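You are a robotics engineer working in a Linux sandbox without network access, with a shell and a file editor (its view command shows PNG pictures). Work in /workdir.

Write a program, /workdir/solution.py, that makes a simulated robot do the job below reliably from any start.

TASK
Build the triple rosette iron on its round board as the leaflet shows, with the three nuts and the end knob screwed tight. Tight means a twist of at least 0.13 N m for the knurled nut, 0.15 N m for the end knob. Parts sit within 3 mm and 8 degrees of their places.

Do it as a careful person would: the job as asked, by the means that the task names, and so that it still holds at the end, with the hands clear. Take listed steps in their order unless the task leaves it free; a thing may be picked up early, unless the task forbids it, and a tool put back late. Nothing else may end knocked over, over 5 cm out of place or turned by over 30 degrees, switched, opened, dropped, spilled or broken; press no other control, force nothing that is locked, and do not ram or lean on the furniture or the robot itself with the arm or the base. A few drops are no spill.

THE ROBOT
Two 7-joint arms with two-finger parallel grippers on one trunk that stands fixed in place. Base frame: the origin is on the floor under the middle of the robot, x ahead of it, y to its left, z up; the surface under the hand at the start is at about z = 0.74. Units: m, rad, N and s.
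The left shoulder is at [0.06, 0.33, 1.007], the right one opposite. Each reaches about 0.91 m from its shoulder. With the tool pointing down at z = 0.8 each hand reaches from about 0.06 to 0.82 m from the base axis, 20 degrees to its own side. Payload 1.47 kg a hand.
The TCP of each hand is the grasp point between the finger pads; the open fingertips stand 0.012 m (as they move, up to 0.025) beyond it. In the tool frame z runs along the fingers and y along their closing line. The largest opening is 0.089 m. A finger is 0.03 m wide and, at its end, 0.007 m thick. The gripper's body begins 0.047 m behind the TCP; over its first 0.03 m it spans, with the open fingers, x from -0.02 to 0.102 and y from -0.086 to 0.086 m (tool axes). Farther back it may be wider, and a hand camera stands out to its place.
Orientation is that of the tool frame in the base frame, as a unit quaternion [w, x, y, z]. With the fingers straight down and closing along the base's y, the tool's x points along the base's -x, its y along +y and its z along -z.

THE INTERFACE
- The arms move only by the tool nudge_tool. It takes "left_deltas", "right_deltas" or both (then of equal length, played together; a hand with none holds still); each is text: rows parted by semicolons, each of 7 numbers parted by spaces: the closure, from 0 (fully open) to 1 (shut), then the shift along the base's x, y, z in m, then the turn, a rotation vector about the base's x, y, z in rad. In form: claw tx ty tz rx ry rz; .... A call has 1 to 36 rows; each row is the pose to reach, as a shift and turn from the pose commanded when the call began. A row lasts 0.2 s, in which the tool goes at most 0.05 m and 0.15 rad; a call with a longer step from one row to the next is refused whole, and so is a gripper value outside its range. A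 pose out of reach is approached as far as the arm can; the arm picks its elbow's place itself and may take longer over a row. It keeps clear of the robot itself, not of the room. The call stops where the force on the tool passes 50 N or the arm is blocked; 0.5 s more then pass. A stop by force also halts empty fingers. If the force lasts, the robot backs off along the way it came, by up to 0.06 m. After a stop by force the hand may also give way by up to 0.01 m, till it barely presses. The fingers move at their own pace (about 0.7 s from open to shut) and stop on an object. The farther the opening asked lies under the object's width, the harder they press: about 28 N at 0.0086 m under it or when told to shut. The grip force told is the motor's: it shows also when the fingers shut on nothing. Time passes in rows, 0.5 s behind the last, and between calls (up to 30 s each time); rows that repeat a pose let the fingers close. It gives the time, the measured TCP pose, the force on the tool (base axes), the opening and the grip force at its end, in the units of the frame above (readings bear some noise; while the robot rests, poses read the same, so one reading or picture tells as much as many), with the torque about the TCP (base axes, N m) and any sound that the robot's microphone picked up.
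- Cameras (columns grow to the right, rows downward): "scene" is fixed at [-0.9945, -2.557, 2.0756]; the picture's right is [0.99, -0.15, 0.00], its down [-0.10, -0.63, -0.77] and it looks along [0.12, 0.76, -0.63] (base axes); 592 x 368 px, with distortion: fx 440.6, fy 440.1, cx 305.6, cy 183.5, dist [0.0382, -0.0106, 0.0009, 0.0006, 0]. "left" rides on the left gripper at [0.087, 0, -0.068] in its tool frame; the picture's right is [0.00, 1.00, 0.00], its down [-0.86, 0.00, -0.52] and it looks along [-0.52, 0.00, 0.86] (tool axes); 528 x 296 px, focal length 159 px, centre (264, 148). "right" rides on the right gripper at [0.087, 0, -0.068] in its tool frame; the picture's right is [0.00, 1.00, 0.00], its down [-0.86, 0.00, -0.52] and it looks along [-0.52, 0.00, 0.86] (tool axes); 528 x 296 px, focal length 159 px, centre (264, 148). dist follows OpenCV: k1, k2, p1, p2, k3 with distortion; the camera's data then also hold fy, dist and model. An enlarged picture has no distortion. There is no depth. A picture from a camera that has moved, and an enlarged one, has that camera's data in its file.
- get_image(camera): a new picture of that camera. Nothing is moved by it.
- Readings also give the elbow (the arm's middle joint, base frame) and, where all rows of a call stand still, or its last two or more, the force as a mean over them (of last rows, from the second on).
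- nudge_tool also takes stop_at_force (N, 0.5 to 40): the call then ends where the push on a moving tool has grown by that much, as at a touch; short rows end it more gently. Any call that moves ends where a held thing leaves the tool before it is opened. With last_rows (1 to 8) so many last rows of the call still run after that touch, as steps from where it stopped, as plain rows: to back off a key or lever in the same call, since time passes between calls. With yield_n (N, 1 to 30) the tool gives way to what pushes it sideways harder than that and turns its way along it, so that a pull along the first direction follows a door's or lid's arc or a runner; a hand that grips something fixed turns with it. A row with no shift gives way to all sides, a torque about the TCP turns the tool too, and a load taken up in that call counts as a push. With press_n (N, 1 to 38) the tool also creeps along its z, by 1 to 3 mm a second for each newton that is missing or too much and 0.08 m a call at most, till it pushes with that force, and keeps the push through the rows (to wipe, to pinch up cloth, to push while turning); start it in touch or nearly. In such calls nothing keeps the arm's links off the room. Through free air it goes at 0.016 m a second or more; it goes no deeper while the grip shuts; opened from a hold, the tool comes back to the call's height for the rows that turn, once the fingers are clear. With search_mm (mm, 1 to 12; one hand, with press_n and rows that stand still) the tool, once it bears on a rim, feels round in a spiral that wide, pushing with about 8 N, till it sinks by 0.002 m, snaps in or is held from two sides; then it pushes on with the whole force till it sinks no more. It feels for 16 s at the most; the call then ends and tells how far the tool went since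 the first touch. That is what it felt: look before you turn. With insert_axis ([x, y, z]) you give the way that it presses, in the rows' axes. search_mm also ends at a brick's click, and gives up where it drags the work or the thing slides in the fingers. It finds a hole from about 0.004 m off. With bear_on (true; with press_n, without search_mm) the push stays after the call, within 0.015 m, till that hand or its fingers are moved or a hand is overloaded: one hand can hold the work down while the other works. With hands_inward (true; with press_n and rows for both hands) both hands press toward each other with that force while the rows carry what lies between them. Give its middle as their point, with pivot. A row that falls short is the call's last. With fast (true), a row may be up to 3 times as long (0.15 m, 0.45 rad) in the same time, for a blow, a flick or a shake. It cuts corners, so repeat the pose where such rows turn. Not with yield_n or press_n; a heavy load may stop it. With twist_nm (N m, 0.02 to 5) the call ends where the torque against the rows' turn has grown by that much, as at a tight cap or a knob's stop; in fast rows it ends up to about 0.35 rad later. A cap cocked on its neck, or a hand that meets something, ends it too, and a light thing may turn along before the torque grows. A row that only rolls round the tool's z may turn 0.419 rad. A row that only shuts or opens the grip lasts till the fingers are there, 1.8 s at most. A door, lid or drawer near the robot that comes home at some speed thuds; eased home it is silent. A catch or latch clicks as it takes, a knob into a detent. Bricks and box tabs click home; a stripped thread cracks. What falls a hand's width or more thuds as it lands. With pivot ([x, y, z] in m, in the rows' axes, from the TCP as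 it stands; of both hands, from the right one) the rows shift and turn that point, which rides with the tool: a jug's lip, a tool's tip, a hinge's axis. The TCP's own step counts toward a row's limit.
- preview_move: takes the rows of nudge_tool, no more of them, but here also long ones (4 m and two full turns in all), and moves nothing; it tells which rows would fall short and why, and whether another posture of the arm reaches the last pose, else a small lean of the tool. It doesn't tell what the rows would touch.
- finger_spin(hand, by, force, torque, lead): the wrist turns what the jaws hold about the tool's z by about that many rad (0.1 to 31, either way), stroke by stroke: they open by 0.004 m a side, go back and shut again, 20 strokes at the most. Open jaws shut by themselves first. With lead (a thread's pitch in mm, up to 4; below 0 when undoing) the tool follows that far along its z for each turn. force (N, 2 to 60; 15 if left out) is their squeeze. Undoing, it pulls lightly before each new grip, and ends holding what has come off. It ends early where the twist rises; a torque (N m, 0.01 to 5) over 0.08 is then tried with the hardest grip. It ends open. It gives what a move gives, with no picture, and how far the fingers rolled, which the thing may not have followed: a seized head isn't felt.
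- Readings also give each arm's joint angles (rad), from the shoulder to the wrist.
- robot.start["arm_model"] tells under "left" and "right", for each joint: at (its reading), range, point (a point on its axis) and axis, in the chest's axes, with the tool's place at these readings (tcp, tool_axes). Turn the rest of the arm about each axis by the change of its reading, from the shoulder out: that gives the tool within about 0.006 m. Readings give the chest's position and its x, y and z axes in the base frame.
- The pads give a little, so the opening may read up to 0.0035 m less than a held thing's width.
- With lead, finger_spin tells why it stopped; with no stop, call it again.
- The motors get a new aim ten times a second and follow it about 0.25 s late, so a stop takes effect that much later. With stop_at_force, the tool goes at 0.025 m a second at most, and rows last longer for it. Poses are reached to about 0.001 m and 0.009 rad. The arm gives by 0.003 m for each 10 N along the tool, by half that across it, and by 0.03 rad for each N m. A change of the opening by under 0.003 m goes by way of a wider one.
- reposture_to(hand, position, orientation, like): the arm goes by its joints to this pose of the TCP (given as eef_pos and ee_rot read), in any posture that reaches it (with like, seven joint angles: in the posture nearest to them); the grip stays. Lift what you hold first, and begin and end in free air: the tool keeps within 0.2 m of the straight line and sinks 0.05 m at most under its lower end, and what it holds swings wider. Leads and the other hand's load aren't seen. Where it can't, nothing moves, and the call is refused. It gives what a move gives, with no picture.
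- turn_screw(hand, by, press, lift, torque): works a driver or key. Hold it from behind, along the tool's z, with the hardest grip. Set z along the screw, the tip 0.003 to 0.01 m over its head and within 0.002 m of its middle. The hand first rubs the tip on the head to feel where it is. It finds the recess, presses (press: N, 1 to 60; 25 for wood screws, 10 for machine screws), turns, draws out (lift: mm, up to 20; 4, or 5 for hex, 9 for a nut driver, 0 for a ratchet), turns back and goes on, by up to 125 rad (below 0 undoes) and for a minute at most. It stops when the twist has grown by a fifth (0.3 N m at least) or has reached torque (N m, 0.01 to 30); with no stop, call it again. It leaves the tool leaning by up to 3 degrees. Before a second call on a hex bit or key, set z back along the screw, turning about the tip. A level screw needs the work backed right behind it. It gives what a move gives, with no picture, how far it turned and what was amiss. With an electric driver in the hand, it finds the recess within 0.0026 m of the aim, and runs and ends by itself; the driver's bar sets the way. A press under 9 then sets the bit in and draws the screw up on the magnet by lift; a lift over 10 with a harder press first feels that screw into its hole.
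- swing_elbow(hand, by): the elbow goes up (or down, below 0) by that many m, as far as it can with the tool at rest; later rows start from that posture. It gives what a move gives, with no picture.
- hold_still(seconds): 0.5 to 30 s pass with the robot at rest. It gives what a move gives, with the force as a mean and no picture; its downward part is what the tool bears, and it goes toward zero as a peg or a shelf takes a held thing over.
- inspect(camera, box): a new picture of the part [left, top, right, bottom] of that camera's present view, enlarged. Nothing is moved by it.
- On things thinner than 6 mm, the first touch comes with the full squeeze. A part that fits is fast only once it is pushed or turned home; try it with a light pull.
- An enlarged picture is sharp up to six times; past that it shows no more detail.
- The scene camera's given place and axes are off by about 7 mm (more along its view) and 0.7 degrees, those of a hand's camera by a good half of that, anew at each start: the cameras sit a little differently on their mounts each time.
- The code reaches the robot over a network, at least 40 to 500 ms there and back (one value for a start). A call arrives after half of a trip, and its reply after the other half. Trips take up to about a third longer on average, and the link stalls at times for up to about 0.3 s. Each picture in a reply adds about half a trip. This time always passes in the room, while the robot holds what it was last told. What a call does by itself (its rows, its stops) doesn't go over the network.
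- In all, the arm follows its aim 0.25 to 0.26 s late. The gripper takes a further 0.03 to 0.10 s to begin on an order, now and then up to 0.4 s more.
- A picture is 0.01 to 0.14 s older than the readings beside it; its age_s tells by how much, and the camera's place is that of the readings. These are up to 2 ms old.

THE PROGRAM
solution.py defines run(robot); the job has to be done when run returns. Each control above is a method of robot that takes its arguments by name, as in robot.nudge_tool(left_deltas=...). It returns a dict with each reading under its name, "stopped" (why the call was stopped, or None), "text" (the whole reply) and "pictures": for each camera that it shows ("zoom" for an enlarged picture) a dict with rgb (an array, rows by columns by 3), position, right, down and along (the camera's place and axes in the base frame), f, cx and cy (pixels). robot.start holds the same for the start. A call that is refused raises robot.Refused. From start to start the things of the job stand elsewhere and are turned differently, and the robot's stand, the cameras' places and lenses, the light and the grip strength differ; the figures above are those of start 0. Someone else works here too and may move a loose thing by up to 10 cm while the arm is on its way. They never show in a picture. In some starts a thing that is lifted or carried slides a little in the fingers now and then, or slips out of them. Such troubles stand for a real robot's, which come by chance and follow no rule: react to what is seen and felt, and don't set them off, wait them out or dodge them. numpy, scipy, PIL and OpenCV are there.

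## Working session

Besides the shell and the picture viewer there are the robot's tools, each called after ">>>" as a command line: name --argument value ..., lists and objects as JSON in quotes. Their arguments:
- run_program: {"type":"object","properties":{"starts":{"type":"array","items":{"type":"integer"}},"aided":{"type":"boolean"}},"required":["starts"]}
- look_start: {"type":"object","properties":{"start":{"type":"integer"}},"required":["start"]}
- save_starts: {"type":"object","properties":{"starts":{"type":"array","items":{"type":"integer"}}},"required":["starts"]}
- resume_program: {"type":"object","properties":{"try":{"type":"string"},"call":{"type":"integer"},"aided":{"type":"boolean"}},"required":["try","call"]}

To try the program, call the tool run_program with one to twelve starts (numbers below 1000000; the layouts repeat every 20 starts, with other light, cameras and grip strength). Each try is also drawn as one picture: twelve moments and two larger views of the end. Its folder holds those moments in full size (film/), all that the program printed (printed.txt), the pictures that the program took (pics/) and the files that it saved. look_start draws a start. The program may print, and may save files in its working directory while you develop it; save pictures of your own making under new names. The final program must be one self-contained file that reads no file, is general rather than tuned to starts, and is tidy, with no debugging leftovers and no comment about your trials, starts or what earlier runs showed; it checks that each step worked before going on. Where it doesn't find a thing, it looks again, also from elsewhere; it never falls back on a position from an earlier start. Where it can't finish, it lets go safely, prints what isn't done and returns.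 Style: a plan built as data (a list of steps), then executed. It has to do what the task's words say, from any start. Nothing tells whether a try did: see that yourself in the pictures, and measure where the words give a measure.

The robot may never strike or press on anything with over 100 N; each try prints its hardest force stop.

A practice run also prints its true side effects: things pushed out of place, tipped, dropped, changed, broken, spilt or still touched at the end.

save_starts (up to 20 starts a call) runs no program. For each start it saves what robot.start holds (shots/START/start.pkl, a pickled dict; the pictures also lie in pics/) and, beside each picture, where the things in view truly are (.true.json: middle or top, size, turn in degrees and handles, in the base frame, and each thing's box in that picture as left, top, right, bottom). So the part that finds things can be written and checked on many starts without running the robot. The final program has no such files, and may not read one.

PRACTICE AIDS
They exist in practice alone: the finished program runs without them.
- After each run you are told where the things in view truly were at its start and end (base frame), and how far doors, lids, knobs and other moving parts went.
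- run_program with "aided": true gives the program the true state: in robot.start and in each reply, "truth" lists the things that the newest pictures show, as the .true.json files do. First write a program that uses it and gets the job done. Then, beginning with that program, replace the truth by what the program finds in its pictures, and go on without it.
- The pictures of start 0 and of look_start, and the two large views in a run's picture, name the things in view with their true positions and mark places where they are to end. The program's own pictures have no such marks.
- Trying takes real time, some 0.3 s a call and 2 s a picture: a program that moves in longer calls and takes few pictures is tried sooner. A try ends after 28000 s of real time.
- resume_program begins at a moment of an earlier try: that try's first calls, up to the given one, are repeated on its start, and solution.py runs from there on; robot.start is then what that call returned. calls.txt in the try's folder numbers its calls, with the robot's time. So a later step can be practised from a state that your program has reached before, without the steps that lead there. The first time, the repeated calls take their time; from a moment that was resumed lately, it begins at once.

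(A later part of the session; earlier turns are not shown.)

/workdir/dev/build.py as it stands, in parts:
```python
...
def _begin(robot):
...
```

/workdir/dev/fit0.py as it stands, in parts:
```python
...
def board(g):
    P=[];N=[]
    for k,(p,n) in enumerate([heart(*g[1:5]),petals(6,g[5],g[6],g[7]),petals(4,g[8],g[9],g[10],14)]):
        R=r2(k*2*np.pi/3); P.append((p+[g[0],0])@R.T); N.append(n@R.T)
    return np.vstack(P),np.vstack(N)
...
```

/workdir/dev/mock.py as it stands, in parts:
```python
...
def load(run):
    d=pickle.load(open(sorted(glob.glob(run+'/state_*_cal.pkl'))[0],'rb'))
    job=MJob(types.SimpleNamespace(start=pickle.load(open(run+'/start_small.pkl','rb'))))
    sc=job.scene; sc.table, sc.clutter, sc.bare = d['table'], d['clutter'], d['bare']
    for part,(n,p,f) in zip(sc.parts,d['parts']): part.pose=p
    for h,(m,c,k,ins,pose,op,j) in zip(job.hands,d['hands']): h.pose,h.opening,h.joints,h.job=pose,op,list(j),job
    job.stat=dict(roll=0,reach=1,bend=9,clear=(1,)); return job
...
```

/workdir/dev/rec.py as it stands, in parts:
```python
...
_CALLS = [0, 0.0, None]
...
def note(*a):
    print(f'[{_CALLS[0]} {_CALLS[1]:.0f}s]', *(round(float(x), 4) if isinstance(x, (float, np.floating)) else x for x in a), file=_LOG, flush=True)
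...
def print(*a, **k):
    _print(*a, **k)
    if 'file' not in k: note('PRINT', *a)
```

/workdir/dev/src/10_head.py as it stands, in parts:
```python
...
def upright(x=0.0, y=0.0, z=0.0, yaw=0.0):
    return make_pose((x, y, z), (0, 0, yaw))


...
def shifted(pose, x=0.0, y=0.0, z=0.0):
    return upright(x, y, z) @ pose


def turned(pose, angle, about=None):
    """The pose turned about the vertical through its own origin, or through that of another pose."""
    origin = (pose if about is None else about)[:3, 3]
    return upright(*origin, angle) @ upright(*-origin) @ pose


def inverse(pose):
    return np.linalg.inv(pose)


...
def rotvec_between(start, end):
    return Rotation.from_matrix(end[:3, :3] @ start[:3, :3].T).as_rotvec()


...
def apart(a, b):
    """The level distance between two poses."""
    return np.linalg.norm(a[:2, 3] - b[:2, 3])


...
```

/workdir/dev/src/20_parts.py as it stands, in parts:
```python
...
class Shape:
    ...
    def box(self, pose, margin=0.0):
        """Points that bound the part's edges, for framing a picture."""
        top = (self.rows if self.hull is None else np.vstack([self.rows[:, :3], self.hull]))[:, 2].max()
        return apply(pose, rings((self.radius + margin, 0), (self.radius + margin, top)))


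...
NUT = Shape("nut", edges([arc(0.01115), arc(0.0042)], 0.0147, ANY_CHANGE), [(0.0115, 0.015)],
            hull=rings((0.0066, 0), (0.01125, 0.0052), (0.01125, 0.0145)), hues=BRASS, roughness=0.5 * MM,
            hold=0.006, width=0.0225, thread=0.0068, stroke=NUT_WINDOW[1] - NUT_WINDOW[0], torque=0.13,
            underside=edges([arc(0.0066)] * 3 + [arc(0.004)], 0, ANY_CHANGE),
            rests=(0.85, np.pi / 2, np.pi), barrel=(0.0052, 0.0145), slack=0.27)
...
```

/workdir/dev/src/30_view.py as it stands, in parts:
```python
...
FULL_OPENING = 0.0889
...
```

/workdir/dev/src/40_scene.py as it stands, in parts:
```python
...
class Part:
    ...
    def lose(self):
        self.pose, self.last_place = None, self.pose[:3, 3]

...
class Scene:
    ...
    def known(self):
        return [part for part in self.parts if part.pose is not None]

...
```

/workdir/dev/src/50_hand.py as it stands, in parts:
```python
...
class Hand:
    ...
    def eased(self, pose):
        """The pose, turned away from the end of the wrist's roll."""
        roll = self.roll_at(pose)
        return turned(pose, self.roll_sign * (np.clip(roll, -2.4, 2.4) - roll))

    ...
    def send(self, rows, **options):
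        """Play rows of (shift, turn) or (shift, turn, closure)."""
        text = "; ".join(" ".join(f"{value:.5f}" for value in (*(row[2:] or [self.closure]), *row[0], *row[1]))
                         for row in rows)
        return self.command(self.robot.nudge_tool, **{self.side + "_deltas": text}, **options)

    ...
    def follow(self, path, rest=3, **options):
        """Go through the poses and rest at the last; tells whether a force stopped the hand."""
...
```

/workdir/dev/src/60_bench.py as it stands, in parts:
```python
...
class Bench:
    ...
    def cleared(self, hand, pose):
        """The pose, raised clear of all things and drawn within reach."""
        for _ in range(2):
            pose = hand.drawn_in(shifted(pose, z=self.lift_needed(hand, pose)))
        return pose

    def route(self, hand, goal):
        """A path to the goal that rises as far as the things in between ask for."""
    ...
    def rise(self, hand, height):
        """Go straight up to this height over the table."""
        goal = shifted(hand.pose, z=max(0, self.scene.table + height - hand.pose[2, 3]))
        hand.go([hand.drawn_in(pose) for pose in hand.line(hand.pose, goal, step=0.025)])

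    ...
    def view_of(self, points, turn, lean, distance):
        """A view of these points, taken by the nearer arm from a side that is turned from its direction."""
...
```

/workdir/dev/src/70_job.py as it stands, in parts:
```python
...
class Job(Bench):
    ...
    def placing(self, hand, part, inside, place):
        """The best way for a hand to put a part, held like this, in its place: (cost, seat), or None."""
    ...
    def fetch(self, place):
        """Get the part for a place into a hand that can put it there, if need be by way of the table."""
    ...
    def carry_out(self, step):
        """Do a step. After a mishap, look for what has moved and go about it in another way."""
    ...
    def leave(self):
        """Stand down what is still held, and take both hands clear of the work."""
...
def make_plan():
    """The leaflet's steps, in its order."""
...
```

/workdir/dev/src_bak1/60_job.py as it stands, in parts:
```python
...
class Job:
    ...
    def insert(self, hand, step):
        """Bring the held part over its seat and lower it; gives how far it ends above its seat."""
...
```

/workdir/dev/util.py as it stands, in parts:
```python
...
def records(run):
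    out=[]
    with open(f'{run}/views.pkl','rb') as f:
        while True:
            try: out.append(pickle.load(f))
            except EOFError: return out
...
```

```bash
cd /workdir; grep -H -E "LOST" runs/02[789]*/log.txt runs/030*/log.txt | cut -c1-170; echo; grep -H "\] held" runs/024*/log.txt runs/026*/log.txt runs/031*/log.txt | python -c "
import sys,re
for l in sys.stdin:
    m=re.findall(r'\[([^\]]*)\]',l)
    try: d=[float(x) for x in m[1].split()]
    except: continue
    if abs(d[2])>2: print(l[:150].strip())
"; cat dev/m4.py; cat dev/rec.py
```

```text
runs/028_start163/log.txt:[263 678s] LOST nut [ 0.4374 -0.7174  0.748 ] 0.0131 stopped in row 3 (right hand): the force on the tool passed its limit at 60 N (the readings
runs/028_start171/log.txt:[64 117s] LOST nut [0.6229 0.256  0.8043] 0.0138 stopped in row 8 (left hand): the held thing left the tool; the commanded pose is now the measu
runs/028_start171/log.txt:[87 164s] LOST nut [0.6286 0.232  0.8   ] 0.0139 stopped in row 8 (left hand): the held thing left the tool; the commanded pose is now the measu
runs/028_start171/log.txt:[185 385s] LOST end knob [0.5389 0.2372 0.7645] 0.0179 stopped in row 19 (right hand): the held thing left the tool; the commanded pose is now t
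runs/029_start163/log.txt:[60 146s] LOST nut [0.4342 0.2073 0.8098] 0.0132 None
runs/030_start163/log.txt:[173 387s] LOST nut [0.6008 0.1793 0.7649] 0.0137 stopped in row 11 (left hand): the held thing left the tool; the commanded pose is now the mea
runs/030_start166/log.txt:[196 374s] LOST nut [ 0.4428 -0.026   0.7622] 0.0132 stopped in row 8 (right hand): the held thing left the tool; the commanded pose is now the 
runs/030_start166/log.txt:[276 556s] LOST nut [ 0.3976 -0.0433  0.7829] 0.0133 stopped in row 7 (right hand): the held thing left the tool; the commanded pose is now the 
runs/030_start171/log.txt:[598 1178s] LOST heat guard [ 0.3887 -0.2868  0.801 ] 0.0115 stopped in row 5 (right hand): the held thing left the tool; the commanded pose is 

runs/024_start121/log.txt:[76 144s] held 30 0.9859 0.985 [-1.0163 -0.11    4.5176] [ 0.0017  0.0034 -0.0032]
runs/024_start125/log.txt:[126 229s] held 42 0.6615 0.862 [-0.526   0.0279  4.0771] [ 0.0003 -0.0189 -0.0308]
runs/026_start129/log.txt:[484 1101s] held 115 0.7091 0.8216 [-2.1471 -0.2803  3.7112] [ 0.0008  0.0486 -0.0001]
runs/026_start133/log.txt:[110 193s] held 40 0.9672 0.9831 [0.0277 0.1228 7.0745] [-0.002  -0.004   0.0322]
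runs/026_start134/log.txt:[150 265s] held 50 0.9165 0.9168 [-0.546  -0.0796  8.4308] [-0.0002 -0.0041  0.0583]
runs/031_start204/log.txt:[261 587s] held 73 0.9544 0.955 [-0.029   0.0422  2.4127] [ 0.     -0.0003  0.    ]
runs/031_start205/log.txt:[65 130s] held 30 0.75 0.7949 [0.1639 0.0764 5.5887] [-0.0015  0.0028 -0.0017]
runs/031_start205/log.txt:[95 178s] held 37 0.9855 1.0 [-0.0401 -0.0052  3.285 ] [-0.0004 -0.0005  0.0067]
runs/031_start205/log.txt:[139 249s] held 50 0.8501 0.85 [ 0.0804 -0.0465  4.1563] [ 0.0002  0.0008 -0.0044]

def _tilt(part, hand):
    name = {'nut': 'knurl', 'end knob': 'end k'}.get(part.shape.name, part.shape.name[:5])
    ts = [t for t in _CALLS[2] if t['name'][:5] == name and np.hypot(*(t['centre'][:2] - part.pose[:2, 3])) < 0.03]
    return [(t['tilt'], t['centre']) for t in ts]
_find = Bench.find_again
def _found(self, part):
    _find(self, part)
    note('CHECK', part.shape.name, round(np.degrees(part.shape.tilt)), _tilt(part, None))
Bench.find_again = _found
def _drop(job, part, rng):
    _, hand, grip = job.taking(part)
    job.pick(part, hand, grip)
    hand.move(shifted(hand.pose, z=rng.choice([0.04, 0.06])) @ make_pose(rotvec=(0, rng.uniform(0.2, 0.6), 0)))
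    hand.release(); part.lose()
def run(robot):
    robot, job = _begin(robot)
    for step in make_plan()[:6]: job.carry_out(step)
    _dump(job, 'cal', 6)
    P = list(job.scene.parts); rng = np.random.default_rng(int(abs(job.board.pose[0, 3]) * 1e6))
    for k in (7, 6, 5, 10, 9, 7, 6, 10, 8):
        part = P[k]
        if part not in job.scene.parts: continue
        note('CASE', part.shape.name)
        try:
            job.mishaps = []
            _drop(job, part, rng)
        except Moved as e: note('TROUBLE knock', e); e.part.lose()
        except (Trouble, TypeError) as e:
            note('TROUBLE knock', e)
            for h in job.hands:
                if h.held: note('ABORT'); job.leave(); part.lose()
        try: job.carry_out(Step('restore', lambda job: None))
        except GaveUp as e:
            note('GAVEUP', e); job.leave(); job.scene.parts.remove(part)
            if part.pose is not None: job.scene.clutter = np.vstack([job.scene.clutter, part.columns()])
    job.leave()

# ---- dev recorder
import pickle as _pickle, base64 as _b64, time as _time
np.set_printoptions(suppress=True, linewidth=200, precision=4)
_VIEWS = []
_CALLS = [0, 0.0, None]
_LOG = open('log.txt', 'a')
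def note(*a):
    print(f'[{_CALLS[0]} {_CALLS[1]:.0f}s]', *(round(float(x), 4) if isinstance(x, (float, np.floating)) else x for x in a), file=_LOG, flush=True)
_view_init = View.__init__
def _recording_init(self, picture, hand):
    _view_init(self, picture, hand)
    self.index = len(_VIEWS)
    _VIEWS.append(0)
    with open('views.pkl', 'ab') as f:
        _pickle.dump(dict(picture={k: picture[k] for k in ('rgb', 'f', 'cx', 'cy')}, side=hand.side, pose=hand.pose, opening=hand.opening, mount=hand.mount, t=hand.reply['t'], truth=_CALLS[2], inside=hand.inside, held=hand.held and hand.held.shape.name), f)
View.__init__ = _recording_init
class _Counting:
    def __init__(self, robot): self._r = robot; self.start = robot.start; self.Refused = robot.Refused
    def __getattr__(self, name):
        def call(**k):
            _CALLS[0] += 1
            r = getattr(self._r, name)(**k)
            _CALLS[1] = r.get('t') or _CALLS[1]; _CALLS[2] = r.get('truth')
            with open('texts.txt', 'a') as f: print(f'#{_CALLS[0]} {name}', {a: (b if len(str(b)) < 90 else '..' + b[-70:]) for a, b in k.items()}, '\n', r['text'], file=f)
            return r
        return call
def _dump(job, tag, nxt=0):
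    sc = job.scene
    d = dict(call=_CALLS[0], next=nxt, table=sc.table, clutter=sc.clutter, bare=sc.bare, parts=[(p.shape.name, p.pose, p.seat) for p in sc.parts],
             hands=[(h.mount, h.closure, h.held and sc.parts.index(h.held), h.inside, h.pose, h.opening, h.joints) for h in job.hands])
    _pickle.dump(d, open(f'state_{_CALLS[0]:04d}_{tag}.pkl', 'wb'))
def _load(job, d):
    sc = job.scene; sc.table, sc.clutter, sc.bare = d['table'], d['clutter'], d['bare']
    for part, (n, p, f) in zip(sc.parts, d['parts']): part.pose, part.seat = p, f
    for h, (m, c, k, ins, *_) in zip(job.hands, d['hands']):
        h.mount, h.closure, h.held, h.inside = m, c, (None if k is None else sc.parts[k]), ins
    _CALLS[0] = d['call']
def _truth_of(hand):
    if 'truth' not in hand.reply: return ''
    return [(t['yaw'], t['centre'][2]) for t in hand.robot.get_image(camera=hand.side)['truth'] if t['name'][:5] in ('knurl', 'end k') and np.hypot(*(t['centre'][:2] - hand.pose[:2, 3])) < 0.01]
_print = print
def print(*a, **k):
    _print(*a, **k)
    if 'file' not in k: note('PRINT', *a)
```

```bash
cd /workdir; python - <<'E'
import json,pickle
t=json.load(open('shots/3/pics/000_scene.true.json'))
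print(t.keys())
for x in t['things'][:14]: print(x)
import sys; sys.path.insert(0,'dev')
from util import *
R=records('runs/030_start171')
for d in R[-40::8]:
    for x in (d['truth'] or []):
        if x.get('tilt'): print(x)
E
cat dev/m1.py dev/build.py dev/final.py; cat dev/ed.py; tail -25 dev/rec.py | head -5
```

```text
dict_keys(['time_s', 'things'])
{'name': 'rosette board', 'centre': [0.604, -0.023, 0.754], 'size': [0.2, 0.2, 0.029], 'yaw': 103.0, 'tilt': 0, 'foot_top_z': [0.74, 0.769], 'box': [480, 106, 511, 121]}
{'name': 'heart batter mould', 'centre': [0.509, 0.234, 0.759], 'size': [0.057, 0.053, 0.038], 'yaw': -109.0, 'tilt': 0, 'foot_top_z': [0.74, 0.778], 'box': [467, 94, 475, 101]}
{'name': 'flower batter mould', 'centre': [0.619, 0.248, 0.759], 'size': [0.055, 0.053, 0.038], 'yaw': 115.0, 'tilt': 0, 'foot_top_z': [0.74, 0.778], 'box': [481, 93, 490, 100]}
{'name': 'clover batter mould', 'centre': [0.782, 0.182, 0.759], 'size': [0.058, 0.058, 0.038], 'yaw': -69.0, 'tilt': 0, 'foot_top_z': [0.74, 0.778], 'box': [506, 97, 515, 104]}
{'name': 'three-armed stem', 'centre': [0.53, -0.351, 0.812], 'size': [0.115, 0.1, 0.144], 'yaw': -90.0, 'tilt': 0, 'foot_top_z': [0.74, 0.884], 'box': [490, 116, 510, 141]}
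{'name': 'heat guard', 'centre': [0.413, -0.055, 0.747], 'size': [0.048, 0.048, 0.014], 'yaw': -50.0, 'tilt': 0, 'foot_top_z': [0.74, 0.754]}
{'name': 'wooden grip', 'centre': [0.508, -0.23, 0.78], 'size': [0.028, 0.027, 0.08], 'yaw': 82.0, 'tilt': 0, 'foot_top_z': [0.74, 0.82], 'box': [489, 117, 496, 129]}
{'name': 'knurled nut', 'centre': [0.429, 0.206, 0.747], 'size': [0.023, 0.022, 0.015], 'yaw': -18.0, 'tilt': 0, 'foot_top_z': [0.74, 0.755]}
{'name': 'knurled nut', 'centre': [0.427, 0.097, 0.747], 'size': [0.023, 0.022, 0.015], 'yaw': 12.0, 'tilt': 0, 'foot_top_z': [0.74, 0.755]}
{'name': 'knurled nut', 'centre': [0.597, -0.255, 0.747], 'size': [0.023, 0.022, 0.015], 'yaw': -70.0, 'tilt': 0, 'foot_top_z': [0.74, 0.755]}
{'name': 'end knob', 'centre': [0.699, -0.233, 0.75], 'size': [0.028, 0.027, 0.021], 'yaw': -57.0, 'tilt': 0, 'foot_top_z': [0.74, 0.761]}
{'name': 'piston rod', 'centre': [0.555, -0.458, 0.798], 'size': [0.029, 0.029, 0.115], 'yaw': 90.0, 'tilt': 0, 'foot_top_z': [0.74, 0.855], 'box': [509, 129, 517, 147]}
{'name': 'wooden grip', 'centre': [0.293, -0.146, 0.753], 'size': [0.028, 0.027, 0.08], 'yaw': 47.0, 'tilt': 88, 'foot_top_z': [0.733, 0.774]}
{'name': 'end knob', 'centre': [0.539, -0.208, 0.753], 'size': [0.028, 0.027, 0.021], 'yaw': 56.0, 'tilt': 90, 'foot_top_z': [0.736, 0.771]}
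{'name': 'wooden grip', 'centre': [0.293, -0.146, 0.753], 'size': [0.028, 0.027, 0.08], 'yaw': 47.0, 'tilt': 88, 'foot_top_z': [0.733, 0.774]}
{'name': 'end knob', 'centre': [0.508, -0.239, 0.753], 'size': [0.028, 0.027, 0.021], 'yaw': 55.0, 'tilt': 90, 'foot_top_z': [0.736, 0.771]}
{'name': 'wooden grip', 'centre': [0.293, -0.146, 0.753], 'size': [0.028, 0.027, 0.08], 'yaw': 47.0, 'tilt': 88, 'foot_top_z': [0.733, 0.774]}
{'name': 'end knob', 'centre': [0.539, -0.212, 0.753], 'size': [0.028, 0.027, 0.021], 'yaw': 148.0, 'tilt': 90, 'foot_top_z': [0.736, 0.771]}
{'name': 'wooden grip', 'centre': [0.293, -0.146, 0.753], 'size': [0.028, 0.027, 0.08], 'yaw': 47.0, 'tilt': 88, 'foot_top_z': [0.733, 0.774]}
{'name': 'end knob', 'centre': [0.542, -0.211, 0.753], 'size': [0.028, 0.027, 0.021], 'yaw': -122.0, 'tilt': 90, 'foot_top_z': [0.736, 0.771]}
{'name': 'wooden grip', 'centre': [0.293, -0.146, 0.753], 'size': [0.028, 0.027, 0.08], 'yaw': 47.0, 'tilt': 88, 'foot_top_z': [0.733, 0.774]}
{'name': 'end knob', 'centre': [0.477, -0.212, 0.753], 'size': [0.028, 0.027, 0.021], 'yaw': 107.0, 'tilt': 90, 'foot_top_z': [0.736, 0.771]}

def run(robot):
    robot, job = _begin(robot)
    plan = make_plan()[_STATE['next'] if _STATE else 0:]
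    try:
        while plan:
            job.carry_out(plan[0])
            note("done:", plan.pop(0).name)
            _dump(job, f'next{12 - len(plan)}', 12 - len(plan))
    except GaveUp as trouble:
        print(f"stopping, as {trouble}; not done: " + "; ".join(step.name for step in plan))
    finally:
        job.leave()
    if len(job.scene.fitted()) > 3 and job.board.pose is not None:
        hand = min(job.hands, key=lambda h: apart(upright(*h.shoulder), job.board.pose))
        job.travel(hand, job.cleared(hand, seen_from(job.board.pose[:3, 3] + (0, 0, 0.08), hand.azimuth(job.board.pose) + 3.14, 0.3, 0.3)))
        hand.look(BOARD.box(job.board.pose, 0.03))
"""build.py main.py [state.pkl] -> solution.py (dev)"""
import sys,glob,base64,pickle
src=''.join(open(f).read() for f in sorted(glob.glob('/workdir/dev/src/*.py'))).replace('    print("done:", plan','    note("done:", plan').replace('print(f"{step.name}: ','note("TROUBLE", f"{step.name}: ')+open('/workdir/dev/rec.py').read()
if len(sys.argv)>2:
    st=pickle.load(open('/workdir/shots/4/start.pkl','rb'))
    src+='\n_STATE=_pickle.loads(_b64.b64decode(%r))\n'%base64.b64encode(open(sys.argv[2],'rb').read())
    run=sys.argv[2].rsplit('/',1)[0]
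    src+='_START=_pickle.loads(_b64.b64decode(%r))\n'%base64.b64encode(open(run+'/start_small.pkl','rb').read())
    print('resume at call',pickle.load(open(sys.argv[2],'rb'))['call'])
else: src+='\n_STATE=None\n'
src+='''
def _begin(robot):
    robot = _Counting(robot)
    if _STATE:
        robot.start = {**_START, **{k: v for k, v in robot.start.items() if k != 'pictures'}}
    small = {k: v for k, v in robot.start.items() if k not in ('truth',)}
    small['pictures'] = {c: {k: v for k, v in p.items() if k != 'rgb'} for c, p in small['pictures'].items()}
    _pickle.dump(small, open('start_small.pkl', 'wb'))
    job = Job(robot)
    if _STATE:
        _load(job, _STATE)
        for h, d in zip(job.hands, _STATE['hands']): h.pose, h.opening, h.joints = d[4:]
    return robot, job
'''
src+=open(sys.argv[1]).read()
open('/workdir/solution.py','w').write(src); compile(src,'s','exec')
"""src without the dev notes -> solution.py"""
import glob,re
src=''.join(open(f).read() for f in sorted(glob.glob('/workdir/dev/src/*.py')))
src=''.join(l for l in src.splitlines(True) if not re.match(r'\s*note\(',l))
assert 'note(' not in src and '_truth' not in src and '.index' not in src
src=re.sub(r'\n+(# -{20,})',r'\n\n\n\1',src)
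open('/workdir/solution.py','w').write(src); compile(src,'s','exec')
print(len(src.splitlines()),'lines; longest',max(map(len,src.splitlines())))
def edit(p,*pairs):
    p='/workdir/dev/src/'+p; s=open(p).read()
    for a,b in pairs:
        assert s.count(a)==1,(p,a,s.count(a)); s=s.replace(a,b)
    open(p,'w').write(s)
def between(p,a,b,new):
    p='/workdir/dev/src/'+p; s=open(p).read(); assert s.count(a)==1,(a,s.count(a)); i=s.index(a); j=s.index(b,i+1) if b else len(s)
    open(p,'w').write(s[:i]+new+s[j:])
        def call(**k):
            _CALLS[0] += 1
            r = getattr(self._r, name)(**k)
            _CALLS[1] = r.get('t') or _CALLS[1]; _CALLS[2] = r.get('truth')
            with open('texts.txt', 'a') as f: print(f'#{_CALLS[0]} {name}', {a: (b if len(str(b)) < 90 else '..' + b[-70:]) for a, b in k.items()}, '\n', r['text'], file=f)
```

```bash
cd /workdir/dev; cp -r src src_bak6
cat > m5.py <<'E'

_TN = {'nut': 'knurl', 'end knob': 'end k'}
def _slip(job, place, rng):
    hand = job.fetch(place)
    part = hand.held
    seat = job.placing(hand, part, hand.inside, place)[1]
    tool = shifted(job.board.pose @ seat @ inverse(hand.inside), z=place.entry - place.seat[2, 3] + 0.024)
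    goal = job.cleared(hand, hand.eased(turned(tool, -part.shape.stroke / 2)))
    path = job.route(hand, goal)
    near = [i for i, p in enumerate(path) if i > 1 and apart(p @ hand.inside, job.board.pose) < 0.125]
    cut = int(rng.choice(near))
    path = path + [path[-1]] * 3
    if cut > 4: hand.follow(path[:cut - 3], rest=0); path = path[cut - 3:]; cut = 3
    aim = hand.pose; hand.held = None; opened = 1 - (hand.width + 0.008) / FULL_OPENING
    hand.send([(p[:3, 3] - aim[:3, 3], rotvec_between(aim, p), opened if i >= cut else hand.closure) for i, p in enumerate(path[:cut + 3])])
    hand.closure = opened
    part.pose = path[cut] @ hand.inside
    note('DROP', part.shape.name, part.pose[:3, 3], 'board', (inverse(job.board.pose) @ part.pose)[:3, 3])
    part.lose()
    return part
def _record(job, part, taken):
    for hand in job.hands: job.rise(hand, 0.24)
    around = part.shape.box(upright(*part.last_place[:2], job.scene.table), 0.13)
    wide = [job.view_of(around, turn, 0.35, 0.34) for turn in (3.1, 2.0, 4.2)]
    name = _TN.get(part.shape.name, part.shape.name[:5])
    ts = [t for t in _CALLS[2] if t['name'][:5] == name and not any(np.hypot(*(np.array(t['centre'][:2]) - p[:2])) < 0.008 for p in taken + [q.pose[:3, 3] for q in job.scene.known() if q.shape is part.shape])]
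    if not ts: note('GONE', part.shape.name); job.scene.parts.remove(part); return
    t = ts[0]; c = np.array(t['centre'])
    if part.shape is NUT: taken.append(c)
    part.pose = upright(*c[:2], max(job.scene.table, c[2] - part.shape.height / 2))
    close = [job.view_of(part.shape.box(part.pose, 0.02), turn, 0.15, 0.16 + part.shape.radius) for turn in (2.1, 3.1, 4.1)] if c[2] > 0.7 else []
    note('CASE', part.shape.name, [v.index for v in wide + close], 'tilt', t['tilt'], 'r z', round(np.hypot(*(c[:2] - job.board.pose[:2, 3])), 3), round(c[2] - job.scene.table, 3), c)
    _dump(job, 'case')
    with open('cases.pkl', 'ab') as f: _pickle.dump(dict(name=part.shape.name, views=[v.index for v in wide + close], truth=t, state=f'state_{_CALLS[0]:04d}_case.pkl', last=part.last_place, index=_ALL.index(part)), f)
    job.scene.clutter = np.vstack([job.scene.clutter, [(*c[:2], 0.01, t['foot_top_z'][1])]])
    part.pose = part.last_place = None
def _dump(job, tag, nxt=0, dump=_dump):
    parts, job.scene.parts = job.scene.parts, _ALL
    dump(job, tag, nxt); job.scene.parts = parts
def run(robot):
    global _ALL
    robot, job = _begin(robot)
    _ALL = list(job.scene.parts)
    plan = make_plan()
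    for step in plan[:2]: job.carry_out(step)
    rng = np.random.default_rng(int(abs(job.board.pose[0, 3]) * 1e7))
    mode = _MODES[int(rng.integers(len(_MODES)))]
    note('MODE', mode)
    for step in plan[2:2 + mode]: job.carry_out(step)
    taken = []
    for step in plan[2 + mode:6 if mode < 3 else 12]:
        try:
            part = _slip(job, step.arguments[0], rng)
            _record(job, part, taken)
            if part in job.scene.parts: job.scene.parts.remove(part)
        except Moved as e: note('TROUBLE', e); job.scene.parts.remove(e.part)
        except (Trouble, TypeError) as e:
            note('TROUBLE', e); job.leave()
    job.leave()
_MODES = [0, 0, 1, 1, 2, 3, 4, 4]
E
python build.py m5.py
```

```text
(no output)
```

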